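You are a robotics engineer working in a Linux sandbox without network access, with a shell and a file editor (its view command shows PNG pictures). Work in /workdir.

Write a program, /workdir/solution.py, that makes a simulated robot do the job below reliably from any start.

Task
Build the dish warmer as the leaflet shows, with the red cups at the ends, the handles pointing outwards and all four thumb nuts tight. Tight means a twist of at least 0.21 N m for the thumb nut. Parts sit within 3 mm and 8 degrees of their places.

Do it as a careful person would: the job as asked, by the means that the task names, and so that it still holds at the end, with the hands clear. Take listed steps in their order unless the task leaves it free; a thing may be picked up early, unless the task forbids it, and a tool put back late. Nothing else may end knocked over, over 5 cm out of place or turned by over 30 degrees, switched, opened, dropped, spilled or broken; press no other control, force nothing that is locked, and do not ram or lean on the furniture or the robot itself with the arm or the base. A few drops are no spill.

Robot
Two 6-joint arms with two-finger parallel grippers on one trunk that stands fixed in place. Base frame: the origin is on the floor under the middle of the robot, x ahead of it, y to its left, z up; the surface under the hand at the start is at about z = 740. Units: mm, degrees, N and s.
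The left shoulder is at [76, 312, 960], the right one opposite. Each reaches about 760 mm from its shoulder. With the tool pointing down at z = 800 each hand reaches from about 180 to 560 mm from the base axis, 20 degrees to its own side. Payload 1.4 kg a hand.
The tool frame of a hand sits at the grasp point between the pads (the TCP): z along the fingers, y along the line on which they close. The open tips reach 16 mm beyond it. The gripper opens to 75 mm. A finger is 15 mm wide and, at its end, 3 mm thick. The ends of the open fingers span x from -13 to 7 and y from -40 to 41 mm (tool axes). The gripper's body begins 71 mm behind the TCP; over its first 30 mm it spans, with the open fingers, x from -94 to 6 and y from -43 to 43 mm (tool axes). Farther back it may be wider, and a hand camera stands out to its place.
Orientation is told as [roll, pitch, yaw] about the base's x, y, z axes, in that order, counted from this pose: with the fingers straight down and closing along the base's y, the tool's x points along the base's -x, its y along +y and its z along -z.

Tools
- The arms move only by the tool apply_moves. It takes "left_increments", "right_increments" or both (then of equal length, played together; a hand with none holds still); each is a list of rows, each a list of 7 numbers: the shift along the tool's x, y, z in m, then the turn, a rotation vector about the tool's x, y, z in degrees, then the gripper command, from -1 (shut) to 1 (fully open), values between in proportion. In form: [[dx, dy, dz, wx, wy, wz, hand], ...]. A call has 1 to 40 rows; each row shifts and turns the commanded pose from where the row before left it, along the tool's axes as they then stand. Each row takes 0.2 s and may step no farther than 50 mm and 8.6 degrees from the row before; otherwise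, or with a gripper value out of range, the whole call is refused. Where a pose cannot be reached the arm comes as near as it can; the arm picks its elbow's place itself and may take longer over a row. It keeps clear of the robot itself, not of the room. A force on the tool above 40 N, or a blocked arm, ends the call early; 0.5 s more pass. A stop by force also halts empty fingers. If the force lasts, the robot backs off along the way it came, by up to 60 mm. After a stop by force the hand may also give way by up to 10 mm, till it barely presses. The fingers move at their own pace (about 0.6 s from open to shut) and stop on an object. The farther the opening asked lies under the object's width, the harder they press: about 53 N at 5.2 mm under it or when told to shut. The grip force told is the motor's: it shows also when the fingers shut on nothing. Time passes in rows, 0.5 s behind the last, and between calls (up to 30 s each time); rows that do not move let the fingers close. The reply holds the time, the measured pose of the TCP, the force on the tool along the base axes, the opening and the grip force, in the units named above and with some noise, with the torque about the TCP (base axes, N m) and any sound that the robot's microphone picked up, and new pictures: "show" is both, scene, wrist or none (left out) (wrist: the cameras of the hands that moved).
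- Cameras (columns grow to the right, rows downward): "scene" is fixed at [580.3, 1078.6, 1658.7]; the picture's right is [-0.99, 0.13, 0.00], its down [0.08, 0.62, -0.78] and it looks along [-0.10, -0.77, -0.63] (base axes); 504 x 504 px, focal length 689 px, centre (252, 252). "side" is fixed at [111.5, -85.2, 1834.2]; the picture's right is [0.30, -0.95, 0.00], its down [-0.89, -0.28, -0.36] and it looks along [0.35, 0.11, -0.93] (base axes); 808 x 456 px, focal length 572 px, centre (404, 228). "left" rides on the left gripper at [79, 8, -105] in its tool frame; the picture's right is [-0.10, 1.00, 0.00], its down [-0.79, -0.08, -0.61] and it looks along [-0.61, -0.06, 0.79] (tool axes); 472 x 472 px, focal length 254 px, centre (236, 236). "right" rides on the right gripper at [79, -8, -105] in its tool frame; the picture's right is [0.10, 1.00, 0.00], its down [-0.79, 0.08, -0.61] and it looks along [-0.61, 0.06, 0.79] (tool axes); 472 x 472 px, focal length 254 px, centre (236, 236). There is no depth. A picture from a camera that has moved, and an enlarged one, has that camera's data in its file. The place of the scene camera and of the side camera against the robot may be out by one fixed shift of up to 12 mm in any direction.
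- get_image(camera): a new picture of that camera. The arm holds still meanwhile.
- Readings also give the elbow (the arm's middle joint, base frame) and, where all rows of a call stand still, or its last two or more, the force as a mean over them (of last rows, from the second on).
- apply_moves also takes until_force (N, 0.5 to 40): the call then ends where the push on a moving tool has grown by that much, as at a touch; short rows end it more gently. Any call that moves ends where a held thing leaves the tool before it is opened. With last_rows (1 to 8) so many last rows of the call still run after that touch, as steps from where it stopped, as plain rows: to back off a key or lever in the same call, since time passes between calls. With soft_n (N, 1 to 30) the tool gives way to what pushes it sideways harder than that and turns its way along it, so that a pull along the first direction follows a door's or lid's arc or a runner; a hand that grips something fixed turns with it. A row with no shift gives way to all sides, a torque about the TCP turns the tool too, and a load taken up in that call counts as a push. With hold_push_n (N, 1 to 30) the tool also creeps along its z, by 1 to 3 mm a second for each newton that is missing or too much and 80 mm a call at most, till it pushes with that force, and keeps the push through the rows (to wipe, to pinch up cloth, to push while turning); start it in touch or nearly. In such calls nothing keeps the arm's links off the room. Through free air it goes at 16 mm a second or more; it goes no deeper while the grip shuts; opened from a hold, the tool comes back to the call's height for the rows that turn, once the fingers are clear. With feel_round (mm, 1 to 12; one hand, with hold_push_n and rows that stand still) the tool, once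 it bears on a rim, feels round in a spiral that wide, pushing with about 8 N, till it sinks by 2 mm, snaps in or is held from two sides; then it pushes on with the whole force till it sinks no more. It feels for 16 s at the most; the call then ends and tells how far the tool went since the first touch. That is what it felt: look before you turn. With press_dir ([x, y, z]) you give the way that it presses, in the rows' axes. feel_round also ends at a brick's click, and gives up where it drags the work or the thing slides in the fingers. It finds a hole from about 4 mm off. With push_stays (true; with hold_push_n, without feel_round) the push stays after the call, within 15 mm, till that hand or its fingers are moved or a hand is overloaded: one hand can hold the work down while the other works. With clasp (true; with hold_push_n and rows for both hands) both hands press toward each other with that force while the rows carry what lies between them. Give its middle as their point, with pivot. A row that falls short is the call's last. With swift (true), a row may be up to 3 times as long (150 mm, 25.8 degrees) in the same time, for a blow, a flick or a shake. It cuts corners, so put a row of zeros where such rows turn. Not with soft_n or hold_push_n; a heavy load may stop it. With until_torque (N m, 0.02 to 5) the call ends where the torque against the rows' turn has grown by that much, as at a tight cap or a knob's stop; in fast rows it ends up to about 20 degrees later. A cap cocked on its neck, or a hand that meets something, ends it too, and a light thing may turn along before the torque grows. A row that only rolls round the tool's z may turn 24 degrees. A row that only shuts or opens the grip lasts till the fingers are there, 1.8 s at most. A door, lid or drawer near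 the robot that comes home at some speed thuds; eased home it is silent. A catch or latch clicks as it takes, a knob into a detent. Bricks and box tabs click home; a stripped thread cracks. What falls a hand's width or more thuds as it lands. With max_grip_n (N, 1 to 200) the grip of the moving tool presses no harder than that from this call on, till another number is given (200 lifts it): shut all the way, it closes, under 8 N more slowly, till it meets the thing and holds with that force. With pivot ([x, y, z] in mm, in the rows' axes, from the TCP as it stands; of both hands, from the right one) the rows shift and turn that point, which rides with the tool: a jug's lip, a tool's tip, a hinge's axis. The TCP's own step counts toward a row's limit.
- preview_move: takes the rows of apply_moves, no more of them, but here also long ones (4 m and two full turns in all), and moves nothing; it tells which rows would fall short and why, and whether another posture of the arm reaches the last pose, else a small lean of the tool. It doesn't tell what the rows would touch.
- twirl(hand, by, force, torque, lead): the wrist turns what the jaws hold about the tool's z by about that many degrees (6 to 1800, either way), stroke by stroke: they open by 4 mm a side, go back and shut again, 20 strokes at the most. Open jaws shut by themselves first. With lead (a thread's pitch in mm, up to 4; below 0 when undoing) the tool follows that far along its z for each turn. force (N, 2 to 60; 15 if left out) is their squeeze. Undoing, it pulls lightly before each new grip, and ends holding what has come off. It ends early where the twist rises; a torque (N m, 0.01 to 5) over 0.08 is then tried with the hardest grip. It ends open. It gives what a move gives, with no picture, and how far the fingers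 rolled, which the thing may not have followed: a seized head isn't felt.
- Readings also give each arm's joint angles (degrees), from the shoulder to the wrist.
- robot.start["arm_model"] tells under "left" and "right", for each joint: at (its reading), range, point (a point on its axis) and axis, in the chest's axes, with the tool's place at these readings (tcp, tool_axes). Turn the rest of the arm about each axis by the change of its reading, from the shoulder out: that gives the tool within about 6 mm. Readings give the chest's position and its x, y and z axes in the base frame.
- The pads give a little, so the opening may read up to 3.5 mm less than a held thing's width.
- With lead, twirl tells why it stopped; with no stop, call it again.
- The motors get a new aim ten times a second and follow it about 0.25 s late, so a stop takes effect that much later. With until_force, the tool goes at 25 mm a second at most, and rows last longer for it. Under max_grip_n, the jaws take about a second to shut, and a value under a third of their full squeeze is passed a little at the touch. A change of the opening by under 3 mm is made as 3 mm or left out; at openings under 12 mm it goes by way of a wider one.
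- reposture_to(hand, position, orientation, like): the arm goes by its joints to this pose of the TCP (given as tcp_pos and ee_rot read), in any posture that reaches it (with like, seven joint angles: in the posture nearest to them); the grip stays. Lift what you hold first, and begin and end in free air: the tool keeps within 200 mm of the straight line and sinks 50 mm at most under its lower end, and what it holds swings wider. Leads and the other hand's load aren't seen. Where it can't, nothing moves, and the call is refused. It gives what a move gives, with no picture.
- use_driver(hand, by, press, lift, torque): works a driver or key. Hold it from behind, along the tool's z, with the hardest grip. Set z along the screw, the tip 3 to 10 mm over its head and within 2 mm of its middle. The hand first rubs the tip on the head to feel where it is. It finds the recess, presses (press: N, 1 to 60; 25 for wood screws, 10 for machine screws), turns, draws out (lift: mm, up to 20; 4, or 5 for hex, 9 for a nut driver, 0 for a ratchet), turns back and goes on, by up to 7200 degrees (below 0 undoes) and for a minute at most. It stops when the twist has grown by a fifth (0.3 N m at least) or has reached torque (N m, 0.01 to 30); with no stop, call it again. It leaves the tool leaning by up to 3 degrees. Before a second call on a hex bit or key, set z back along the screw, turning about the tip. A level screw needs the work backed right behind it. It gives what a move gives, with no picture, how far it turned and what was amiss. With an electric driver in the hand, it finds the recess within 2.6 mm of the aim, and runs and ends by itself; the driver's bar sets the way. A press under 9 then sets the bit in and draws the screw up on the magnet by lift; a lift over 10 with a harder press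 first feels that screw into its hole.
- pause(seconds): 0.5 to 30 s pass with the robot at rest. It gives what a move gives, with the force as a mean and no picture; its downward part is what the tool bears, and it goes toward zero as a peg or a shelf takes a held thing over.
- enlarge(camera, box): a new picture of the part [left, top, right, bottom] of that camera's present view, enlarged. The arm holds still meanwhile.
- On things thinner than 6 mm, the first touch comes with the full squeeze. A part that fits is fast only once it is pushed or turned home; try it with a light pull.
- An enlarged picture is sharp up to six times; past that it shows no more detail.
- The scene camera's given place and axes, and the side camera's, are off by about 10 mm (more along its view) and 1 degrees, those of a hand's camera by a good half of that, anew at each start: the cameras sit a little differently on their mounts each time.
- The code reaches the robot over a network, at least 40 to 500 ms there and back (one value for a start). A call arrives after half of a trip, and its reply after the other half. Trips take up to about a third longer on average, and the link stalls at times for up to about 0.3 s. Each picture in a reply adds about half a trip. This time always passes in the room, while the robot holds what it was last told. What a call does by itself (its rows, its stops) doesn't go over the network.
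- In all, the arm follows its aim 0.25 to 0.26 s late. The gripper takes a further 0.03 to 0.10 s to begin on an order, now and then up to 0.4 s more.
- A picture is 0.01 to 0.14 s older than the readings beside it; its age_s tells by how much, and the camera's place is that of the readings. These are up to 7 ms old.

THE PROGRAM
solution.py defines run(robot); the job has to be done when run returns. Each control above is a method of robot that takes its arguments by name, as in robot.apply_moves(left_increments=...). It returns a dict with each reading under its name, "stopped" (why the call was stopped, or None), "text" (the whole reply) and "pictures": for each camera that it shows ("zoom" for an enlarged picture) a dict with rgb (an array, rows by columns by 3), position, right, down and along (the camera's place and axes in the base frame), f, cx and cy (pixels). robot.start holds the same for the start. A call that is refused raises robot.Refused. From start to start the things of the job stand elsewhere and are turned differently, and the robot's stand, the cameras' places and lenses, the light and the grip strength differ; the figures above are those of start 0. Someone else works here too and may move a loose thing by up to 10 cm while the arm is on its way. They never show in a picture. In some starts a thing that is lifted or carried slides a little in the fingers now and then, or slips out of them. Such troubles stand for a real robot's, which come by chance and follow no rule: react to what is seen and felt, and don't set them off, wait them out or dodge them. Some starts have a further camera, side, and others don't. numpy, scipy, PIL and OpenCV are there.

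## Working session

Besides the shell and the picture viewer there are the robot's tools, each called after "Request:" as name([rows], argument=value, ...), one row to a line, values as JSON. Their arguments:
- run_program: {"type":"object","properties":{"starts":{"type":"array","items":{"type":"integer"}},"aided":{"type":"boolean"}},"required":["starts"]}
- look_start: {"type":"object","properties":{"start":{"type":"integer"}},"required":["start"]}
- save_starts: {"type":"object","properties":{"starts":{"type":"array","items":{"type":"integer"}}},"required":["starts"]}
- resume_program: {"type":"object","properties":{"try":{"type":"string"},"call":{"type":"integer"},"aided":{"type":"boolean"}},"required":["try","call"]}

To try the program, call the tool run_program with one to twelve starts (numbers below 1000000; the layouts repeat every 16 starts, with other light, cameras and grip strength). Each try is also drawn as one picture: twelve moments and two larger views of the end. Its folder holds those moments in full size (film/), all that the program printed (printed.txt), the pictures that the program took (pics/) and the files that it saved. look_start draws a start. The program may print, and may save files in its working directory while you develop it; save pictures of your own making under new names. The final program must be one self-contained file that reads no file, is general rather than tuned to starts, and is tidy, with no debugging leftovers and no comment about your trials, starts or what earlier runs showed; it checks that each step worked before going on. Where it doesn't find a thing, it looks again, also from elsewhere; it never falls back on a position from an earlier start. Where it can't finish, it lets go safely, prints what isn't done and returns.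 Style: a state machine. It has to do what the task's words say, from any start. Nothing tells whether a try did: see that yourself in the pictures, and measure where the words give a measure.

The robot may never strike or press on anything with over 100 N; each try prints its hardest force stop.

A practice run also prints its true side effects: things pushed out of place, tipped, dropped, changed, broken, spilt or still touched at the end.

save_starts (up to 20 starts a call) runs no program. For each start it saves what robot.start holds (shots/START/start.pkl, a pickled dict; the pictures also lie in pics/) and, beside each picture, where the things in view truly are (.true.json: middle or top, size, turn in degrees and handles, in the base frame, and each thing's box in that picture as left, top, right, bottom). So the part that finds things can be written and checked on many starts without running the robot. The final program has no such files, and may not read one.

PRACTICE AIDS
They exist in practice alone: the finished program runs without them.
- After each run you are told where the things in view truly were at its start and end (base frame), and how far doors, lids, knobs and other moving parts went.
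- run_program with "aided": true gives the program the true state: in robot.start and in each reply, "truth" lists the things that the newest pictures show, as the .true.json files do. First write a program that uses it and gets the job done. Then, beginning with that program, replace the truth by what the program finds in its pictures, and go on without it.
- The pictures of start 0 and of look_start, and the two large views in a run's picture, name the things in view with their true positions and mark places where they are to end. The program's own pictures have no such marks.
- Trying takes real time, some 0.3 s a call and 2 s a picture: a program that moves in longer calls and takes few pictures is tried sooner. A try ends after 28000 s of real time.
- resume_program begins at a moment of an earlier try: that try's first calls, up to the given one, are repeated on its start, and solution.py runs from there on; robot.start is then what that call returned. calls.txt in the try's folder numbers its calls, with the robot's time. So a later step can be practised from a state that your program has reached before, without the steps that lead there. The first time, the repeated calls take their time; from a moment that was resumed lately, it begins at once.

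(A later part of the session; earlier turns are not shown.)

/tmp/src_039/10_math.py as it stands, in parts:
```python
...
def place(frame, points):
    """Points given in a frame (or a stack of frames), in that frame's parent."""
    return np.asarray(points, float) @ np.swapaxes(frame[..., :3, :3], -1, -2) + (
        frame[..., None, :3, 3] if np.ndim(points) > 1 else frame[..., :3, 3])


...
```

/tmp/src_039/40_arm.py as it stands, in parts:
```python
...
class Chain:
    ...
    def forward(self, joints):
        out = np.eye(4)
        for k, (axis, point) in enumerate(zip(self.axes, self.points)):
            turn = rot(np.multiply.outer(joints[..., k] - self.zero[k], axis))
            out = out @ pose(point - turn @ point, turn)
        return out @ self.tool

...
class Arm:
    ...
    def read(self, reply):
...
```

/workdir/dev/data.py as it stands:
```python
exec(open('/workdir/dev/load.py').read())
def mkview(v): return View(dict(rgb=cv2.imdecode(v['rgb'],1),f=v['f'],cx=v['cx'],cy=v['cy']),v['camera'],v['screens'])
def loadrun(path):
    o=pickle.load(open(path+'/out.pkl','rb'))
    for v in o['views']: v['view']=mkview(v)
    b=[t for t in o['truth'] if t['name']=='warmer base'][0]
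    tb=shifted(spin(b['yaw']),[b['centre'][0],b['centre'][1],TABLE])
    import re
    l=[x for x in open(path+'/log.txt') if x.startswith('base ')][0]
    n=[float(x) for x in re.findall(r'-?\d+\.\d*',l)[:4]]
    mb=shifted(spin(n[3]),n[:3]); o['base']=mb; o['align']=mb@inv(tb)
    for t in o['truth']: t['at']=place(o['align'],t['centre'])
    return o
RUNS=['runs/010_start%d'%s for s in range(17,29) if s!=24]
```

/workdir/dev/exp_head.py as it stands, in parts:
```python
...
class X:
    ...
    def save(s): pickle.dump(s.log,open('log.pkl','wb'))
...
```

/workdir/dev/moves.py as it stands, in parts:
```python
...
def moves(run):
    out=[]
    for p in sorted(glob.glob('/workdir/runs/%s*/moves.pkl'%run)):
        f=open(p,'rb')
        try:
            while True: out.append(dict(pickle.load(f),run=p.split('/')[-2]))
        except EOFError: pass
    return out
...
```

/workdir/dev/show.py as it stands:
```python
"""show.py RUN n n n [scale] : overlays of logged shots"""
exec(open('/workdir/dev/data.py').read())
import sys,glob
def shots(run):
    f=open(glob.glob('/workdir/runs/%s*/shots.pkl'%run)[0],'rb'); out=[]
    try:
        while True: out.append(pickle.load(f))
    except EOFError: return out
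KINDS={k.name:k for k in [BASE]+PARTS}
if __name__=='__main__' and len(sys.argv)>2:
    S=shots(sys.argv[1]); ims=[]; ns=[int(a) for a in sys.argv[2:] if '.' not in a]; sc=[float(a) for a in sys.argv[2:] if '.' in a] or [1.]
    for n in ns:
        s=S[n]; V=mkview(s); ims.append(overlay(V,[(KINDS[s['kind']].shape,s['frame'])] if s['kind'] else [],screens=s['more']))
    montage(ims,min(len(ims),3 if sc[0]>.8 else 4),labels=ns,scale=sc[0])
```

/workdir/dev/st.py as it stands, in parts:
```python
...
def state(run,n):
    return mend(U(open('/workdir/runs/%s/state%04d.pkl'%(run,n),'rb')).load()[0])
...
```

```bash
cd /workdir; cat dev/moves.py; cat > /tmp/t.py <<'EOF'
exec(open('/workdir/dev/st.py').read())
exec(open('/workdir/dev/moves.py').read())
for run,lo,hi in (('039_start102',322,334),('039_start98',22,30)):
    for m in moves(run):
        if lo<=m['call']<=hi: print(run,m['call'],m['hand'],'want',m['path'][-1].round(1),'got',m['joints'].round(1))
EOF
python3 /tmp/t.py; grep -E "^(27|330|331) " runs/039_start98/text.txt runs/039_start102/text.txt | cut -c1-400; python3 dev/show.py 039_start102 146 147 0.8
```

```text
import pickle,glob,numpy as np,sys
np.set_printoptions(precision=2,suppress=True,linewidth=200)
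def moves(run):
    out=[]
    for p in sorted(glob.glob('/workdir/runs/%s*/moves.pkl'%run)):
        f=open(p,'rb')
        try:
            while True: out.append(dict(pickle.load(f),run=p.split('/')[-2]))
        except EOFError: pass
    return out
if len(sys.argv)>2:
    for m in moves(sys.argv[1])[-int(sys.argv[2]):]: print(m['hand'][0],len(m['path']),m['path'][-1].round(),m['way'],'miss',m['path'][-1]-m['joints'],'lead',m['command']-m['joints'])
    print(m['state'].T)
039_start102 324 left want [-31.8  69.6  36.2  78.9  45.6 100.7] got [-32.1  69.7  35.9  79.   46.1 100.4]
039_start102 326 left want [-29.9  72.4  42.3  68.5  45.4  98.7] got [-30.2  72.3  42.7  68.5  45.6  98.5]
039_start102 327 left want [-29.9  73.3  42.9  67.   45.4  98.7] got [-30.1  73.3  42.7  67.2  45.6  98.7]
039_start102 328 left want [-29.8  73.2  43.2  66.8  45.3  98.5] got [-30.1  72.8  43.7  66.4  45.4  98.5]
039_start102 330 left want [-32.1  72.4  30.   82.5  45.7 101.3] got [-32.1  73.1  29.1  78.2  46.  101.7]
039_start102 331 left want [-34.   67.9  26.   86.   46.1 104.4] got [-34.1  66.6  25.4  78.2  46.3 104.4]
039_start102 334 left want [16.4 44.5 92.9 24.2 46.9 68.1] got [16.7 45.4 92.6 24.8 47.  68.1]
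039_start98 23 left want [ 10.1   4.6 129.4   7.9  53.2 -85.5] got [ 10.1   4.3 130.    8.4  53.8 -85.7]
039_start98 25 left want [20.  50.7 44.6 69.3 59.5 16.7] got [19.9 49.9 45.  68.9 59.5 16.5]
039_start98 27 left want [ 69.5  50.9  51.9  73.4 128.6  84.7] got [ 69.5  54.9  50.6  75.3 128.1  84.7]
runs/039_start98/text.txt:27 apply_moves ["left joints allow a turn about the tool's z of: [30.0, -40.0]"]
runs/039_start98/text.txt:330 apply_moves ["left joints allow a turn about the tool's z of: [120.0, -110.0]"]
runs/039_start98/text.txt:331 apply_moves ["left joints allow a turn about the tool's z of: [120.0, -110.0]"]
runs/039_start102/text.txt:27 apply_moves ["left joints allow a turn about the tool's z of: [20.0, -10.0]"]
runs/039_start102/text.txt:330 apply_moves ["left joints allow a turn about the tool's z of: [10.0, 0.0]"]
runs/039_start102/text.txt:331 apply_moves ["left joints allow a turn about the tool's z of: [10.0, 0.0]"]
```

```bash
cd /workdir; cat > /tmp/t.py <<'EOF'
exec(open('/workdir/dev/st.py').read())
exec(open('/workdir/dev/moves.py').read())
import re
rows=[]
for d in sorted(glob.glob('/workdir/runs/03[6-9]_*')):
    T={}
    for l in open(d+'/text.txt'):
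        for h,a,b in re.findall(r"(left|right) joints allow a turn about the tool's z of: \[([-\d.]+), ([-\d.]+)\]",l): T[int(l.split()[0]),h]=float(a),float(b)
    for m in moves(os.path.basename(d)):
        k=(m['call'],m['hand'])
        if k in T: rows.append([m['hand']=='left',*m['joints'],*T[k]])
R=np.array(rows); np.save('/tmp/turns.npy',R); print(R.shape)
up=118-R[:,6]; dn=-118-R[:,6]
lim=(R[:,7]<np.minimum(up,170)-21)|(R[:,8]>np.maximum(dn,-170)+21)
print(lim.sum())
L=R[lim]
for r in L[np.argsort(L[:,4])][::max(1,len(L)//60)]: print(r.round(0),'bounds',round(r[6]+r[7]),round(r[6]+r[8]))
job=state('038_start92',242); c=job.arms[0].chain; print(c.points,c.axes,c.zero,c.tool)
EOF
python3 /tmp/t.py
```

```text
(7831, 9)
523
[   1.   -3.   80.   26.   23.  107.  -16.   10. -100.] bounds -6 -116
[   1.   25.   70.   61.   35.   38. -105.  120.  -10.] bounds 15 -115
[  0. -26.  67.  49.  43.  59. -56.  40. -60.] bounds -16 -116
[   1.   39.   58.   62.   46.   45. -104.   70.  -10.] bounds -34 -114
[   1.   39.   54.   62.   49.   39. -105.   60.  -10.] bounds -45 -115
[  1.  12.  68.  51.  51.  53.  79.  40. -40.] bounds 119 39
[   1.  -33.   61.   45.   53.   46. -103.   20.  -10.] bounds -83 -113
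[  0.  68.  55.  49.  54. 130.  64.  50. -30.] bounds 114 34
[  1.  -5.  61.  60.  55.  76. -96.  60. -20.] bounds -36 -116
[  1.  -5.  61.  59.  56.  76. -96.  60. -20.] bounds -36 -116
[  1.  54.  55.  64.  57.  98. -99.  90. -10.] bounds -9 -109
[   0.  -11.   62.   60.   58.   97. -103.   60.  -10.] bounds -43 -113
[  0. -37.  62.  33.  58.  53. -50.  10. -60.] bounds -40 -110
[  1. -19.  61.  61.  59.  91. -94.  70. -20.] bounds -24 -114
[  1. -19.  61.  61.  59.  92. -95.  70. -20.] bounds -25 -115
[  1.  48.  59.  59.  60.  92. -93.  60. -20.] bounds -33 -113
[   1.    7.   61.   58.   60.   90. -107.   50.  -10.] bounds -57 -117
[  1. -19.  60.  60.  61.  91. -95.  70. -20.] bounds -25 -115
[  1.  52.  54.  61.  61.  91. -92.  60. -20.] bounds -32 -112
[   1.   37.   63.   46.   62.   42. -102.   20.  -10.] bounds -82 -112
[  0.  59.  56.  47.  63. 112.  58.  60. -50.] bounds 118 8
[  0.  40.  52.  62.  63.  97. -99.  60. -10.] bounds -39 -109
[   0.  -14.   67.   51.   64.   87. -106.   30.  -10.] bounds -76 -116
[  1.   3.  52.  64.  64.  90.  96.  20. -80.] bounds 116 16
[  0.  39.  52.  61.  64.  97. -99.  60. -10.] bounds -39 -109
[   0.   71.   51.   64.   65.  106. -102.   70.  -10.] bounds -32 -112
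[  1.   3.  51.  62.  66.  42. -97.  70. -20.] bounds -27 -117
[  1.  48.  63.  53.  66.  92. -93.  40. -20.] bounds -53 -113
[  1.  44.  59.  60.  66.  82. -91.  70. -20.] bounds -21 -111
[  1. -11.  54.  57.  67.  90.  91.  20. -50.] bounds 111 41
[   0.   70.   66.   40.   67.  110. -112.   10.    0.] bounds -102 -112
[  1.   2.  52.  62.  67.  93. -97.  70. -20.] bounds -27 -117
[  1. -10.  56.  56.  68.  93.  99.  10. -40.] bounds 109 59
[  0.  22.  52.  60.  68. 104. -97.  50. -20.] bounds -47 -117
[  1.  18.  54.  59.  68.  89. 103.  10. -50.] bounds 113 53
[   0.   66.   61.   42.   69.  112. -108.   20.    0.] bounds -88 -108
[  1.  44.  57.  58.  69.  48. -90.  50. -20.] bounds -40 -110
[  1.   0.  55.  57.  70.  90. -95.  50. -20.] bounds -45 -115
[  1.   7.  59.  49.  70.  90.  96.  20. -30.] bounds 116 66
[  1.  45.  42.  63.  70.  88. 100.  10. -70.] bounds 110 30
[  1.  48.  60.  50.  71.  91. -93.  30. -20.] bounds -63 -113
[  1.  -6.  56.  55.  71.  89.  95.  20. -40.] bounds 115 55
[   0.   28.   44.   58.   72.   66. -105.   50.  -10.] bounds -55 -115
[  1. -13.  71.  43.  72.  83. -95.  20. -20.] bounds -75 -115
[   1.   47.   50.   48.   73.  109. -103.   30.  -10.] bounds -73 -113
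[  1.  44.  56.  55.  73.  48. -90.  40. -20.] bounds -50 -110
[  1.  41.  48.  59.  73.  45. -95.  50. -20.] bounds -45 -115
[  0.  51.  42.  62.  74. 104. 107.  10. -50.] bounds 117 57
[  1.  46.  57.  47.  75.  57. -89.  30. -20.] bounds -59 -109
[  1.  32.  51.  44.  75.  74. 102.  10. -20.] bounds 112 82
[   0.  -32.   60.   35.   76.   63. -109.   10.    0.] bounds -99 -109
[  0.  30.  47.  53.  76.  82. -95.  40. -20.] bounds -55 -115
[   0.  -50.   47.   44.   76.   57. -111.   20.    0.] bounds -91 -111
[  1.  15.  57.  44.  77.  48. -97.  20. -20.] bounds -77 -117
[  0.  62.  42.  58.  77. 115.  96.  20. -40.] bounds 116 56
[   0.   65.   45.   65.   78.  129. -106.   50.  -10.] bounds -56 -116
[  0.  69.  48.  65.  78. 134. -89.  50. -20.] bounds -39 -109
[  0. -12.  40.  70.  78.  56. 103.  10. -60.] bounds 113 43
[  0.  54.  52.  42.  78. 111.  99.  10. -20.] bounds 109 79
[  0.  69.  55.  61.  79. 136. -83.  40. -30.] bounds -43 -113
[  0.  28.  45.  55.  79. 104.  92.  20. -30.] bounds 112 62
[  0.  45.  45.  53.  80. 114.  97.  10. -30.] bounds 107 67
[  0.  18.  50.  48.  80.  67. -96.  20. -20.] bounds -76 -116
[  0.  -6.  52.  58.  81.  49.  74.  40. -40.] bounds 114 34
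[ 1. 31. 59. 27. 82. 80. 50. 60.  0.] bounds 110 50
[  1. -13.  72.  29.  86.  83. -95.   0. -20.] bounds -95 -115
[[  59.9  299.9  919.2]
 [  75.2  312.7  960.1]
 [  91.3  326.1 1223.3]
 [ 284.3  487.9 1236.7]
 [ 314.1  512.9 1162.4]
 [ 283.6  487.4 1127.4]] [[ 0.    0.   -1.  ]
 [-0.64  0.77  0.  ]
 [-0.64  0.77  0.  ]
 [-0.64  0.77  0.  ]
 [ 0.77  0.64 -0.01]
 [-0.01 -0.   -1.  ]] [-39.95   4.54  96.16  79.76  90.08  39.18] [[ -1.    -0.01  -0.01 238.7 ]
 [ -0.01   1.    -0.   486.3 ]
 [  0.01  -0.    -1.   996.8 ]
 [  0.     0.     0.     1.  ]]
```

```bash
cd /workdir; cat > /tmp/t.py <<'EOF'
exec(open('/workdir/dev/st.py').read())
exec(open('/workdir/dev/moves.py').read())
job=state('038_start92',242)
M=[m for m in moves('03') if int(m['run'][:3])>=36]
def dists(arm,J):
    c=arm.chain
    J=J.copy(); J[:,:3]=c.zero[:3]
    T=c.forward(J)
    out=[]
    for p in (arm.given_mount[:3,3],(40,0,-122),(-90,40,-85),(-90,-40,-85),(0,40,-85),(0,-40,-85)):
        P=place(T,np.array(p,float))
        a,b=c.points[2],c.points[3]; a=a+c.axes[1]*((c.wrist-a)@c.axes[1]); b=b+c.axes[1]*((c.wrist-b)@c.axes[1])
        t=np.clip((P-a)@(b-a)/((b-a)@(b-a)),0,1)
        out.append(np.linalg.norm(P-a-t[:,None]*(b-a),axis=1))
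    return np.array(out).T
for arm in job.arms:
    ms=[m for m in M if m['hand']==arm.hand]; J=np.array([m['joints'] for m in ms]); D=dists(arm,J)
    for k in np.argsort(D[:,0])[:14]: print(arm.hand,ms[k]['run'],ms[k]['call'],J[k].round(),'miss',(ms[k]['path'][-1]-J[k]).round(1),D[k].round())
    print()
    lead_=np.array([m['command']-m['joints'] for m in ms])
    for k in np.argsort(-abs(lead_[:,3]))[:8]: print(' J4',ms[k]['run'],ms[k]['call'],ms[k]['free'],J[k].round(),'lead',lead_[k].round(1),D[k].round())
EOF
python3 /tmp/t.py
```

```text
left 036_start38 310 [ -1.  23. 113.  79.  35. -53.] miss [ 0.1 -0.2  0.4  0.4 -0.1 -0.1] [108.  86. 173. 156. 131. 124.]
left 036_start38 23 [ 73.  60.  39.  81. 133.   9.] miss [-0.2  0.4 -0.4  0.1  0.6 -0.2] [109.  98. 146. 171. 133. 154.]
left 036_start40 586 [34. 14. 83. 87. 90. -8.] miss [ 0.2  0.1  0.6 -0.6 -0.  -0.6] [111. 102. 167. 167. 148. 153.]
left 038_start88 970 [32. 13. 86. 86. 90. -9.] miss [-0.3 -0.1  0.7 -0.5 -0.1 -0.2] [112. 102. 167. 167. 148. 153.]
left 036_start40 519 [35. 15. 83. 86. 90. -9.] miss [-0.5 -0.6  1.3 -0.4 -0.2  0. ] [112. 103. 167. 167. 148. 153.]
left 036_start40 318 [34. 13. 84. 86. 90. -8.] miss [-0.2  0.7 -0.3 -0.2 -0.1 -0.3] [113. 103. 167. 167. 148. 154.]
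left 038_start88 721 [31. 12. 86. 86. 90. -9.] miss [-0.1 -0.   0.3 -0.2 -0.1 -0.3] [113. 103. 167. 167. 148. 153.]
left 038_start88 845 [31. 13. 86. 86. 90. -9.] miss [-0.2 -0.1  0.7 -0.1 -0.1 -0.1] [113. 103. 167. 167. 148. 154.]
left 038_start88 473 [32. 12. 87. 86. 90. -9.] miss [-0.3  0.2 -0.1 -0.  -0.2 -0.3] [113. 103. 167. 167. 148. 154.]
left 038_start88 659 [31. 12. 87. 86. 90. -8.] miss [-0.   0.2  0.1  0.   0.1 -0.5] [113. 103. 167. 167. 148. 154.]
left 036_start40 452 [34. 14. 84. 86. 90. -8.] miss [-0.1  0.2 -0.3  0.   0.  -0.5] [113. 103. 167. 167. 148. 154.]
left 036_start40 385 [34. 14. 84. 86. 90. -8.] miss [-0.1 -0.2  0.4  0.  -0.  -0.3] [113. 103. 167. 167. 148. 154.]
left 038_start81 904 [-7.  6. 93. 86. 90.  3.] miss [ 0.1  0.3  0.1 -0.2 -0.1  0.2] [113. 102. 167. 167. 152. 150.]
left 036_start40 653 [35. 15. 83. 86. 90. -9.] miss [-0.7 -0.8  0.6  0.  -0.   0.2] [113. 103. 167. 167. 148. 154.]

 J4 036_start38 307 False [ -0.  40. 119.  57.  35. -53.] lead [  2.8   4.6   0.8 -18.1   9.1  -2.3] [119.  95. 173. 156. 144. 124.]
 J4 038_start89 663 False [36. 18. 97. 63. 89.  4.] lead [-0.3 -4.6 -4.6  9.3  0.5  0.8] [162. 135. 167. 166. 167. 166.]
 J4 038_start81 109 False [ 22.  13. 125.  18.  81.  12.] lead [-0.3 -0.7 -0.  -8.6 -2.4  0.8] [186. 146. 168. 163. 169. 164.]
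 J4 039_start102 331 False [-34.  67.  25.  78.  46. 104.] lead [-0.2 -0.9 -0.5  8.5  0.7  0.7] [208. 166. 138. 134. 166. 169.]
 J4 038_start89 662 True [ 36.  17. 105.  57.  89.   4.] lead [-0.1 -5.5 -4.   8.3  0.2  0.1] [170. 140. 167. 167. 166. 166.]
 J4 036_start38 477 False [ 22.  63.  30.  53.  99. -18.] lead [ 0.3  3.9 -9.6  7.3  0.7 -0.7] [177. 145. 163. 168. 164. 169.]
 J4 036_start42 354 False [ 45.  60.  58.  65.  54. -88.] lead [ 1.3  3.5  2.1 -7.3  2.2 -0.9] [145. 111. 172. 171. 146. 146.]
 J4 036_start38 513 False [ 22.  60.  31.  61.  99. -18.] lead [  0.4   3.8 -10.4   7.2   0.9  -0.7] [168. 140. 163. 168. 164. 169.]
right 037_start76 36 [-0. 43. 76. 77. 40. 40.] miss [-0.1  0.  -0.   0.5 -0.2 -0.2] [111.  91. 153. 174. 129. 141.]
right 036_start37 38 [ 3. 61. 51. 80. 39. 54.] miss [ 0.3 -0.1  0.4 -0.7 -0.6  0.5] [113.  89. 158. 173. 128. 132.]
right 036_start38 52 [-8.  6. 92. 86. 89. -5.] miss [ 0.1  0.1  0.4 -0.4 -0.3  0.3] [114. 102. 166. 167. 149. 153.]
right 038_start89 52 [-7.  6. 92. 86. 91. -5.] miss [ 0.1  0.2  0.  -0.  -0.2  0.3] [115. 103. 167. 167. 150. 152.]
right 037_start66 54 [-8.  7. 90. 87. 89. -7.] miss [-0.3 -0.3  0.9 -0.5  0.  -0.1] [115. 102. 167. 167. 148. 153.]
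right 036_start38 379 [-8.  6. 92. 86. 88. -4.] miss [ 0.2 -0.2  0.4  0.1 -0.2  0.1] [115. 103. 166. 167. 149. 153.]
right 036_start37 52 [-5.  6. 91. 86. 90. -5.] miss [-0.3 -0.3  1.  -0.5  0.1 -0.1] [115. 103. 167. 167. 150. 153.]
right 037_start70 52 [-9.  6. 92. 86. 89. -5.] miss [ 0.2  0.5 -0.2  0.  -0.3  0.2] [115. 103. 166. 167. 149. 153.]
right 039_start102 52 [-8.  6. 92. 86. 89. -4.] miss [-0.2  0.6 -0.4  0.2 -0.4 -0.1] [116. 103. 166. 167. 150. 153.]
right 039_start98 81 [-8.  6. 92. 86. 90. -7.] miss [-0.3  0.2 -0.1 -0.2 -0.2  0.1] [116. 103. 167. 167. 148. 153.]
right 039_start97 52 [-6.  6. 92. 86. 90. -5.] miss [ 0.3 -0.1  0.4 -0.1 -0.1  0.3] [116. 103. 167. 167. 150. 153.]
right 038_start88 444 [ 8. 51. 72. 76. 45. 20.] miss [-0.  -0.1 -1.2  0.5 -0.5  0.2] [116.  99. 149. 173. 134. 153.]
right 038_start80 52 [-8.  6. 92. 86. 88. -6.] miss [-0.2  0.2  0.   0.1 -0.1 -0.2] [116. 103. 166. 167. 149. 154.]
right 037_start73 54 [-7.  6. 93. 85. 90. -5.] miss [ 0.5  0.9 -1.2  0.6  0.1  0.7] [117. 104. 167. 167. 150. 153.]

 J4 038_start87 109 False [ 27.  23. 107.  39. 101.  46.] lead [-0.2 -0.6  0.7 -4.9  1.8 -0.8] [190. 151. 166. 161. 171. 166.]
 J4 038_start87 447 False [ 29.  15. 118.  25. 101.  28.] lead [-0.4  3.4  2.2 -4.6 -0.9 -0.8] [187. 148. 167. 161. 170. 164.]
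 J4 038_start88 432 False [ 30.  17. 115.  25. 100.  21.] lead [-0.2  2.8  2.5 -4.6  0.7  0. ] [186. 147. 168. 162. 170. 164.]
 J4 036_start37 424 False [ 30.  11. 124.  26. 101.  28.] lead [ 0.1  3.2  2.1 -4.4 -1.  -0.8] [187. 148. 167. 161. 170. 164.]
 J4 036_start40 35 False [ 28.  21. 112.  31.  92.   4.] lead [-0.2 -1.6  0.3 -3.6  3.2 -1.2] [184. 145. 167. 166. 167. 166.]
 J4 038_start81 437 False [ 29.  18. 114.  39.  96.  27.] lead [-0.5  2.8  2.1 -3.5 -1.  -0.6] [185. 147. 167. 164. 169. 165.]
 J4 039_start102 613 False [60. 41. 75. 42. 86.  1.] lead [-0.4  1.5  2.3 -3.2 -0.8 -0.1] [182. 145. 166. 168. 165. 167.]
 J4 039_start97 542 False [ 66.  48.  65.  50. 125.  61.] lead [ 0.2  1.5  2.4 -3.2  0.2 -0.1] [202. 162. 155. 144. 174. 165.]
```

```bash
cd /workdir; p(){ echo "--- $1 $2"; sed -n "$2p" runs/039_start$1/log.txt | cut -c1-180; }; p 99 368,386; p 100 211,232; p 100 664,690 | grep -v " miss "
```

```text
--- 99 368,386
== CHOOSE call 241 t 513.30 cpu 46.40
  plan tea light left 0.46 direct [646. 371. 748.] lean 30/30 put [351. -86. 792.]
== PICK call 241 t 513.30 cpu 47.33
    left 22 free miss [-3.15  2.84 -2.17 -0.41  0.68  0.51] lead [ 0.17  1.17 -1.18 -1.3  -0.66 -0.56] F [-11.1, -1.5, 0.0] w 52.40
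    track tea light sup 0.85 seen 0.48 [ 36.66   0.56 -16.78   0.08  -0.77   0.  ] #105
SETBACK the tea light is not where it was
== RECOVER call 244 t 522.20 cpu 47.48
    left 7 touch miss [ 1.48  1.22  4.35  0.31 -0.69 -0.05] lead [-0.19 -1.59 -1.06  0.99 -0.13  0.61] F [-2.9, -0.8, -4.0] w 60.20
== CHOOSE call 249 t 530.70 cpu 47.49
== SEARCH call 249 t 530.70 cpu 47.49
    left 13 free miss [-0.54  0.4  -0.9   0.08  0.14 -0.01] lead [ 0.27 -1.61  0.6  -0.75  0.82 -0.88] F [8.5, 0.8, 0.5] w 0.00
  likely [(np.float64(0.64), array([650., 372., 748.])), (np.float64(0.4), array([355., -90., 774.])), (np.float64(0.4), array([355., -90., 782.]))]
  searched tea light [(np.float64(0.64), array([650., 372., 748.]), 0)]
    left 6 free miss [-1.39  1.65 -0.57  0.42  0.29  0.37] lead [-0.08 -0.99  0.52 -1.04 -1.39  0.57] F [4.9, 3.3, -2.1] w 0.00
  likely [(np.float64(0.65), array([650., 372., 748.])), (np.float64(0.4), array([355., -90., 774.])), (np.float64(0.4), array([355., -90., 782.]))]
  searched tea light [(np.float64(0.65), array([650., 372., 748.]), 0)]
== CHOOSE call 253 t 538.20 cpu 47.60
  plan tea light left 0.68 relay [650. 372. 748.] lean 38/38 put [476. -69. 760.]
== PICK call 253 t 538.20 cpu 48.56
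--- 100 211,232
== CHOOSE call 160 t 314.90 cpu 37.03
  plan red cup left 0.13 direct [409. 227. 750.] lean 22/22 put [339. -85. 780.]
== PICK call 160 t 314.90 cpu 37.25
    left 20 free miss [ 2.63  0.32 -2.45  0.08  0.29 -0.02] lead [-0.09 -0.04 -0.37 -0.79  0.92 -0.97] F [-5.7, 0.5, 0.3] w 60.50
    track red cup sup 0.86 seen 1.00 [  3.87   1.39   4.63   0.68 -17.61   0.  ] #59
SETBACK the red cup is not where it was
== RECOVER call 163 t 322.40 cpu 37.48
    left 7 touch miss [-0.49 -0.35 -1.15 -0.08  0.1  -0.04] lead [ 0.21 -1.12 -1.29  0.88  0.1  -0.77] F [-0.5, 0.7, -4.0] w 68.60
== CHOOSE call 168 t 330.50 cpu 37.50
== SEARCH call 168 t 330.50 cpu 37.50
    left 22 free miss [-0.1   1.2  -0.04  0.5  -0.07 -0.13] lead [-0.2   1.23 -0.99  0.81 -1.29 -0.8 ] F [-5.7, -5.3, -0.2] w 0.00
  likely [(np.float64(0.48), array([410., 224., 752.])), (np.float64(0.4), array([341., -88., 764.])), (np.float64(0.4), array([341., -88., 768.]))]
  searched red cup [(np.float64(0.53), array([347., 118., 786.]), 3)]
    left 15 free miss [ 0.85 -2.74  1.06 -0.51 -0.14 -0.16] lead [ 0.11  1.1  -0.66 -0.75  1.23  0.69] F [-6.5, 4.0, -1.3] w 0.00
  likely [(np.float64(0.54), array([409., 228., 754.])), (np.float64(0.4), array([341., -88., 764.])), (np.float64(0.4), array([341., -88., 768.]))]
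  searched red cup []
    left 20 free miss [ 0.12  0.63 -1.31  0.36  0.16 -0.09] lead [-0.33 -1.53  0.62  0.86 -1.25  0.84] F [9.7, 1.8, 2.8] w 0.00
  likely [(np.float64(0.48), array([410., 224., 752.])), (np.float64(0.4), array([341., -88., 764.])), (np.float64(0.4), array([341., -88., 768.]))]
  searched red cup [(np.float64(0.55), array([345., 120., 786.]), 3)]
    left 14 free miss [-2.52  1.17 -0.56  0.49  0.92  0.  ] lead [ 0.16 -1.47  0.86 -0.19  1.4   0.7 ] F [1.6, -5.2, -0.7] w 0.00
  likely [(np.float64(0.5), array([409., 226., 754.])), (np.float64(0.4), array([341., -88., 764.])), (np.float64(0.4), array([341., -88., 768.]))]
  searched red cup [(np.float64(0.61), array([409., 229., 755.]), 13)]
--- 100 664,690
    track grid sup 0.60 seen 0.52 [14.85  4.04 -0.32  0.36 -0.72 -4.36] #185
== CHOOSE call 406 t 831.90 cpu 58.20
== LIFT_GRID call 406 t 831.90 cpu 58.20
  grid risk 0.63
    track grid sup 0.61 seen 0.50 [34.22 -3.92 -0.93 -0.23 -4.11 -0.63] #186
SETBACK the grid is not where it was
== RECOVER call 412 t 844.50 cpu 58.49
== CHOOSE call 420 t 857.70 cpu 58.52
== SEARCH call 420 t 857.70 cpu 58.52
  likely [(np.float64(0.49), array([ 582., -140.,  746.])), (np.float64(0.4), array([329.,  -3., 815.])), (np.float64(0.4), array([329.,  -3., 851.])), (np.float64(0.4), array([329
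  searched grid []
  likely [(np.float64(0.5), array([ 582., -141.,  747.])), (np.float64(0.4), array([329.,  -3., 815.])), (np.float64(0.4), array([329.,  -3., 851.])), (np.float64(0.4), array([329.
  searched grid [(np.float64(0.74), array([ 620., -152.,  745.]), 1)]
== CHOOSE call 425 t 871.90 cpu 60.78
== LIFT_GRID call 425 t 871.90 cpu 60.78
  grid risk inf
  haul grid 1 0.17 [ 520. -130.  746.] 90.00 height 3.00
    track grid sup 0.90 seen 0.43 [ 2.45  6.85 -0.67 -0.19 -1.11 -0.19] #189
```

```bash
cd /workdir; for r in runs/039_*; do echo == $r; awk '/== TIGHTEN/{printf "\nT: "} /nut height/{printf "%.1f ",$3} /stroked/{printf "(%d%s) ",$2,($5=="True"?"R":"")} /wrench moved/{printf "w%.2f ",$5} /held thing left/{printf "LEFT "} END{print ""}' $r/log.txt; done | cut -c1-330
```

```text
== runs/039_start100

T: 7.1 (113) 6.7 (113) 5.7 (113) 5.2 (113) 4.2 (113) 3.0 (113) 2.1 (113) 1.8 (113) 1.0 (112) 0.1 (111R) -0.3 w0.45 w0.44 w0.59 
T: 7.3 (113) 6.2 (113) 5.4 (113) 4.8 (113) 3.9 (113) 3.0 (113) 2.2 (113) 1.4 (113) 0.3 (111R) -0.3 w0.50 
T: 7.0 (114) 5.7 (113) 5.0 (113) 4.3 (113) 3.4 (113) 3.0 (113) 2.2 (114) 1.4 (113) 0.6 (113R) -0.2 w0.31 w0.34 w0.32 w0.38 w0.42 w0.47 w0.49 
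T: 6.0 (113) 5.1 (114) 4.7 (114) 3.8 (114) 3.1 (114) 2.0 (113) 1.2 (114) 0.5 (114) -0.5 (110R) -1.2 w0.55 
== runs/039_start102

T: 5.7 (114) 6.2 (113) 5.7 (113) 4.7 (113) 3.9 (113) 3.1 (113) 2.4 (113) 2.1 (113) 1.1 (113) -0.2 (113) -0.1 (113) -0.2 w0.28 w0.31 w0.39 w0.41 w0.47 w0.62 
T: 6.7 (113) 5.6 (113) 5.4 (113) 4.5 (113) 3.8 (113) 3.0 (113) 2.1 (114) 1.5 (114) 0.5 (113R) -0.1 w0.24 w0.24 w0.30 w0.35 w0.39 w0.41 w0.44 w0.49 
T: 5.4 (113) 4.8 (113) 4.1 (113) 3.3 (113) 2.3 (113) 1.8 (112) 1.1 (113) -0.1 (113) -0.8 (112R) -1.8 w0.31 w0.32 w0.33 w0.36 w0.39 w0.43 w0.46 w0.52 
T: 5.6 (113) 4.5 (114) 3.6 (113) 3.1 (113) 2.5 (113) 1.7 (113) 0.8 (113) 0.1 (113) -1.0 (111R) -1.8 w0.44 w0.42 w0.49 
== runs/039_start107

T: 5.5 (113) 5.0 (113) 4.3 (113) 3.4 (113) 2.8 (113) 1.7 (113) 1.0 (113) 0.6 (113) -0.6 (113) -1.2 (112R) -1.5 w0.62 
T: 5.2 (112) 4.6 (113) 3.7 (113) 2.9 (113) 1.9 (113) 1.3 (113) 0.4 (113) -0.3 (113) -1.3 (112R) -1.8 w0.26 w0.33 w0.38 w0.40 w0.45 w0.43 w0.51 
T: 5.7 (113) 5.1 (113) 4.6 (113R) 3.9 (113) 3.4 (113) 2.2 (113) 1.3 (113) 0.6 (112) -0.4 (112) -1.2 (113) -1.4 (-19R) -1.4 w0.29 w0.38 w0.47 w0.52 
T: 5.5 (113) 4.5 (113) 4.1 (113) 3.2 (113) 2.3 (113) 1.9 (113) 0.9 (113) 0.1 (113) -0.8 (112R) -1.4 w0.50 
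== runs/039_start97
LEFT 
T: 6.4 (113) 5.7 (113) 5.2 (113) 4.2 (113) 3.5 (114) 3.0 (113) 1.7 (113) 1.2 (113) 0.5 (113) -0.6 LEFT (23R) -0.9 w0.35 w0.45 w0.42 w0.46 w0.50 
T: 6.5 (113) 6.7 (113) 5.1 (113) 4.4 (113) 3.2 (113) 2.3 (113) 1.4 (113) 0.7 (113) -0.1 (104R) -0.9 w0.52 
T: 6.5 (113) 5.6 (113) 5.1 (113) 4.3 (113) 3.7 (113) 2.9 (113) 2.2 (113) 1.2 (113) 0.4 (113) -0.5 (112R) -0.4 w0.45 w0.51 
T: 6.7 (112) 5.9 (113) 5.4 (113) 4.1 (113) 3.3 (113) 2.8 (113) 1.7 (113) 1.1 (113) 0.1 (112R) -0.4 w0.52 
== runs/039_start98

T: 5.5 (113) 5.5 (113) 4.7 (113) 4.8 (113) 3.8 (113) 2.4 (113) 1.7 (113) 1.1 (113) 1.1 (113) -0.4 (112R) -0.8 w0.46 w0.47 w0.51 
T: 6.7 (113) 6.0 (113) 4.7 (113) 4.0 (113) 3.2 (113) 2.3 (114) 1.2 (113) 0.5 (113) 0.0 (113) -0.9 (113R) -0.9 w0.56 
T: 5.5 (113) 4.9 (113) 4.7 (113) 3.5 (113) 2.7 (113) 2.2 (113) 1.4 (113) 0.4 (113) -0.7 (112R) -1.4 w0.31 w0.35 w0.37 w0.37 w0.40 w0.44 w0.52 
T: 5.6 (113) 4.3 (113) 3.7 (113) 3.0 (113) 2.5 (113) 1.4 (113) 0.9 (113) -0.0 (113) -0.9 (112R) -1.6 w0.15 w0.24 w0.29 w0.35 w0.38 w0.44 w0.40 w0.47 w0.51 
== runs/039_start99

T: 6.3 (113) 5.7 (113) 5.0 (113) 4.3 (113) 3.5 (113) 3.0 (113) 2.2 (113) 1.5 (113) 0.4 (113) -0.5 (113) -0.9 (112) -0.9 w0.21 w0.18 w0.27 w0.38 w0.50 
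T: 5.8 (112) 4.6 (112) 4.0 (112) 3.1 (112) 2.3 (112) 1.4 (112) 0.8 (113) -0.1 (112) -0.5 (111) -1.4 LEFT (-2R) -1.8 w0.54 
T: 5.7 (113) 4.7 (113) 4.8 (113) 4.1 (113) 2.8 (113) 2.3 (113) 1.4 (113) 1.1 (113) 0.1 (113) -1.0 LEFT (2R) -1.2 w0.57 
T: 4.9 (114) 4.5 (113) 3.6 (114) 2.6 (114) 1.8 (114) 1.1 (113) 0.0 (113) -0.7 (114) -1.3 (113R) -2.1 w0.23 w0.28 w0.35 w0.36 w0.37 w0.48 w0.53 
```

```bash
cd /workdir; for r in runs/039_* runs/038_*; do echo -n "$r: "; awk '/== TIGHTEN/{printf " | "} /stroked/{if($5=="False")printf "%.2f ",$3} END{print ""}' $r/log.txt; done | cut -c1-260; cat runs/039_*/text.txt | grep -oiE "(sound|heard|thud|click|crack|knock)[^']{0,80}" | sort | uniq -c | sort -rn | head
```

```text
runs/039_start100:  | 0.09 0.11 0.12 0.08 0.12 0.11 0.09 0.10 0.15  | 0.10 0.11 0.10 0.10 0.11 0.10 0.10 0.11  | 0.11 0.13 0.10 0.09 0.11 0.08 0.08 0.05  | 0.11 0.10 0.09 0.12 0.06 0.07 0.09 0.10 
runs/039_start102:  | 0.09 0.11 0.09 0.09 0.11 0.10 0.11 0.10 0.10 0.13 0.14  | 0.09 0.13 0.14 0.12 0.11 0.11 0.10 0.12  | 0.08 0.12 0.09 0.10 0.11 0.11 0.10 0.10  | 0.07 0.07 0.12 0.10 0.07 0.09 0.09 0.06 
runs/039_start107:  | 0.11 0.10 0.12 0.03 0.08 0.13 0.06 0.08 0.16  | 0.11 0.11 0.08 0.11 0.08 0.12 0.04 0.07  | 0.08 0.08 0.13 0.10 0.14 0.11 0.15 0.15 0.21  | 0.06 0.12 0.10 0.09 0.10 0.09 0.10 0.11 
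runs/039_start97:  | 0.08 0.08 0.12 0.08 0.11 0.08 0.10 0.15 0.15  | 0.09 0.08 0.11 0.12 0.11 0.09 0.11 0.11  | 0.06 0.11 0.12 0.12 0.10 0.10 0.11 0.09 0.18  | 0.11 0.09 0.10 0.13 0.06 0.12 0.08 0.09 
runs/039_start98:  | 0.13 0.15 0.10 0.11 0.11 0.10 0.13 0.09 0.09  | 0.10 0.16 0.11 0.09 0.11 0.13 0.10 0.14 0.24  | 0.11 0.11 0.15 0.14 0.12 0.13 0.14 0.14  | 0.14 0.13 0.11 0.11 0.09 0.09 0.13 0.13 
runs/039_start99:  | 0.09 0.14 0.10 0.11 0.06 0.12 0.07 0.08 0.14 0.04 0.19  | 0.05 0.09 0.13 0.08 0.10 0.06 0.06 0.06 0.20  | 0.11 0.12 0.10 0.10 0.11 0.10 0.10 0.07 0.15  | 0.10 0.09 0.06 0.08 0.05 0.08 0.09 0.15 
runs/038_start80:  | 0.10 0.12 0.12 0.12 0.11 0.09 0.10  | 0.11 0.13 0.12 0.14 0.13 0.10 0.09  | 0.13 0.10 0.12 0.10 0.12  | 0.12  | 0.10 0.09 0.13 0.08 0.13 0.11 0.13 0.07 
runs/038_start81: 
runs/038_start87:  | 0.09 0.06 0.09 0.05 0.07 0.07 0.07 0.14  | 0.06 0.09 0.05 0.11 0.09 0.08 0.08 0.10  | 0.11 0.09 0.09 0.11 0.09 0.11 0.08 0.10 0.19  | 0.09 0.10 0.09 0.12 0.09 0.12 0.09 0.10 
runs/038_start88:  | 0.15 0.11 0.09 0.13 0.14 0.12 0.14 0.12  |  | 0.11 0.14 0.13 0.09 0.09 0.13 0.12 0.13  | 0.13 0.12 0.13 0.11 0.17 0.10 0.07  | 0.12 0.11 0.10 0.07 0.11 0.12 0.12 0.13 0.16 
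runs/038_start89:  | 0.14 0.12 0.11 0.15 0.13 0.10 0.14 0.06  | 0.11 0.14 0.13 0.13 0.12 0.11 0.09 0.10  | 0.11 0.12 0.10 0.10 0.09 0.13 0.12  | 0.10 0.16 0.10 0.12 0.14 0.09 0.12 0.17  | 
runs/038_start92:  | 0.14 0.09 0.10 0.08  | 0.08 0.12 0.10 0.12 0.11  | 0.08  | 0.10 0.12 0.13 0.11 0.08  | 0.08 0.08 0.11 0.09 
```

```bash
cd /workdir; sed -n 386,400p runs/039_start99/log.txt | cut -c1-150 | grep -v miss; sed -n 640,666p runs/039_start100/log.txt | cut -c1-170 | grep -v "F \[.*xx"; python3 dev/show.py 039_start100 185 186 0.8
```

```text
== PICK call 253 t 538.20 cpu 48.56
    track tea light sup 0.81 seen 0.37 [ 4.31 -1.96 -0.72  0.02 -1.8  -0.  ] #108
    gripped [36.4] 38
    track tea light sup 0.81 seen 0.76 [-1.5   0.29  1.93  0.05 -0.31  0.  ] #109
    in hand [ 1.58 -0.28 11.41] [-0.61  0.   -0.79]
== SET_DOWN call 262 t 557.30 cpu 48.73
    track tea light sup 0.81 seen 0.77 [-0.05  0.37  0.18 -0.06 -0.18  0.02] #110
  haul grid 2 0.65 [ 568.99 -141.75  746.  ] 90.49 height 8.00
    left 11 free miss [ 1.24  1.53 -0.8  -0.05 -0.08  0.17] lead [-0.05  1.22 -1.25 -0.47  0.87 -0.82] F [-9.1, 7.8, 1.3] w 36.40
    right 12 free miss [-2.29  2.3  -2.84  0.41  0.3   0.09] lead [ 0.13  1.47 -1.99 -0.37 -0.56  0.53] F [-12.5, 0.0, 0.8] w 36.00
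    track grid sup 0.91 seen 0.50 [ 1.09  3.31 -1.52  0.17 -0.73  0.33] #183
    track grid sup 0.89 seen 0.35 [ 1.64  2.47  1.6  -0.1  -1.15  0.21] #184
    left 5 free miss [-5.23 -1.52 -2.16  0.44  0.72 -0.24] lead [-0.16  1.43  0.39 -1.48 -0.91 -0.63] F [-3.8, 2.1, 2.4] w 36.40
    right 5 free miss [-1.9  -2.25  1.3  -0.53  0.05 -0.04] lead [ 0.32  2.02 -0.39 -0.45  0.47 -0.45] F [0.6, -1.1, 2.8] w 36.00
    left 2 touch miss [ 0.79 -2.41  7.21 -0.27 -0.46 -0.16] lead [-0.37  2.01 -1.04 -0.98 -0.03  0.76] F [-8.1, 6.0, 2.6] w 36.40
    right 2 touch miss [-1.13 -0.86  1.06  0.34  0.1   0.03] lead [ 0.19  1.69 -1.57 -0.78 -0.47  0.77] F [-10.8, 0.4, 2.5] w 36.00
    left 2 touch miss [-2.02 -1.11  0.72  0.15  0.09 -0.13] lead [-0.46  1.59  0.38 -0.9  -0.11  0.03] F [-4.1, 1.5, 3.1] w 36.40
    right 2 touch miss [-1.18 -1.1   1.77  0.1  -0.01 -0.06] lead [ 0.38  1.91 -1.87  0.91  1.    0.  ] F [-11.6, -0.4, 2.5] w 36.00
    left 1 touch miss [-1.88 -0.42  0.85  0.05  0.21 -0.39] lead [-0.31  1.77 -1.73  0.78 -0.6   0.58] F [-11.1, 8.0, 1.4] w 36.40
    right 1 touch miss [-0.46 -1.38  3.51  0.11 -0.21 -0.06] lead [ 0.41  2.06 -1.86  0.94  1.03  0.02] F [-15.5, -0.1, 3.2] w 36.00
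    gripped [21.7, 21.3] 22
    left 2 touch miss [-0.41 -1.33 -2.94 -0.17  0.28 -0.02] lead [-0.06 -3.15 -0.77  0.27  0.39  0.22] F [4.1, -2.4, -5.2] w 21.70
    right 2 touch miss [-0.96 -1.12 -3.59 -0.18  0.49 -0.12] lead [ 0.05 -3.16 -0.83  0.1  -0.18  0.05] F [-4.0, 0.4, -6.3] w 21.30
    left 1 touch miss [-0.85  0.56 -3.36  0.11  0.31  0.06] lead [ 0.01 -2.94  0.53 -1.05  1.09  0.89] F [13.4, -9.6, -5.1] w 21.70
    right 1 touch miss [-1.98  0.46 -4.98  0.13  0.61  0.02] lead [-0.01 -3.07  0.51 -1.12 -0.75 -0.07] F [11.0, 0.0, -5.2] w 21.30
    left 16 touch miss [-1.81  0.32 -3.96  0.08  0.71 -0.31] lead [ 0.29 -2.73  0.53 -1.21  1.58 -0.9 ] F [8.3, -5.9, -4.6] w 21.70
    right 16 touch miss [-3.49  1.7  -6.39  0.06  1.35 -0.34] lead [ 0.01 -3.13  1.   -2.02  0.64  0.27] F [9.6, 0.1, -6.6] w 21.30
    left 1 touch miss [-1.56  0.71  2.82  0.12  0.39 -0.14] lead [ 0.03  1.44  0.33 -1.75  1.28 -0.86] F [-0.8, 0.3, 2.1] w 21.70
    right 1 touch miss [-2.11 -0.67  1.7   0.25  0.75 -0.22] lead [-0.11  1.14  0.79 -2.27 -0.69 -1.04] F [1.5, 1.1, 1.8] w 21.30
    left 5 free miss [ 1.92  0.72 -0.95  0.2  -0.16 -0.1 ] lead [-0.1  -2.17 -0.89  0.97 -0.06  0.42] F [-1.0, -0.3, -4.6] w 31.80
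    right 5 free miss [ 0.42  1.42 -1.7   0.01 -0.5   0.1 ] lead [-0.16 -1.82 -1.84  1.91 -0.04 -0.04] F [-0.9, -0.4, -4.9] w 31.50
    track grid sup 0.60 seen 0.52 [14.85  4.04 -0.32  0.36 -0.72 -4.36] #185
== CHOOSE call 406 t 831.90 cpu 58.20
== LIFT_GRID call 406 t 831.90 cpu 58.20
```

View /tmp/v.png

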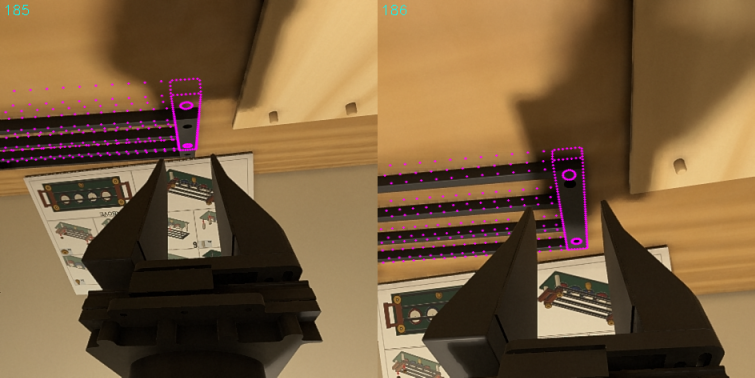

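```bash
cd /workdir; cat dev/show.py; python3 dev/show.py 039_start100 59 60 61 62 63 0.6
```

```text
"""show.py RUN n n n [scale] : overlays of logged shots"""
exec(open('/workdir/dev/data.py').read())
import sys,glob
def shots(run):
    f=open(glob.glob('/workdir/runs/%s*/shots.pkl'%run)[0],'rb'); out=[]
    try:
        while True: out.append(pickle.load(f))
    except EOFError: return out
KINDS={k.name:k for k in [BASE]+PARTS}
if __name__=='__main__' and len(sys.argv)>2:
    S=shots(sys.argv[1]); ims=[]; ns=[int(a) for a in sys.argv[2:] if '.' not in a]; sc=[float(a) for a in sys.argv[2:] if '.' in a] or [1.]
    for n in ns:
        s=S[n]; V=mkview(s); ims.append(overlay(V,[(KINDS[s['kind']].shape,s['frame'])] if s['kind'] else [],screens=s['more']))
    montage(ims,min(len(ims),3 if sc[0]>.8 else 4),labels=ns,scale=sc[0])
```

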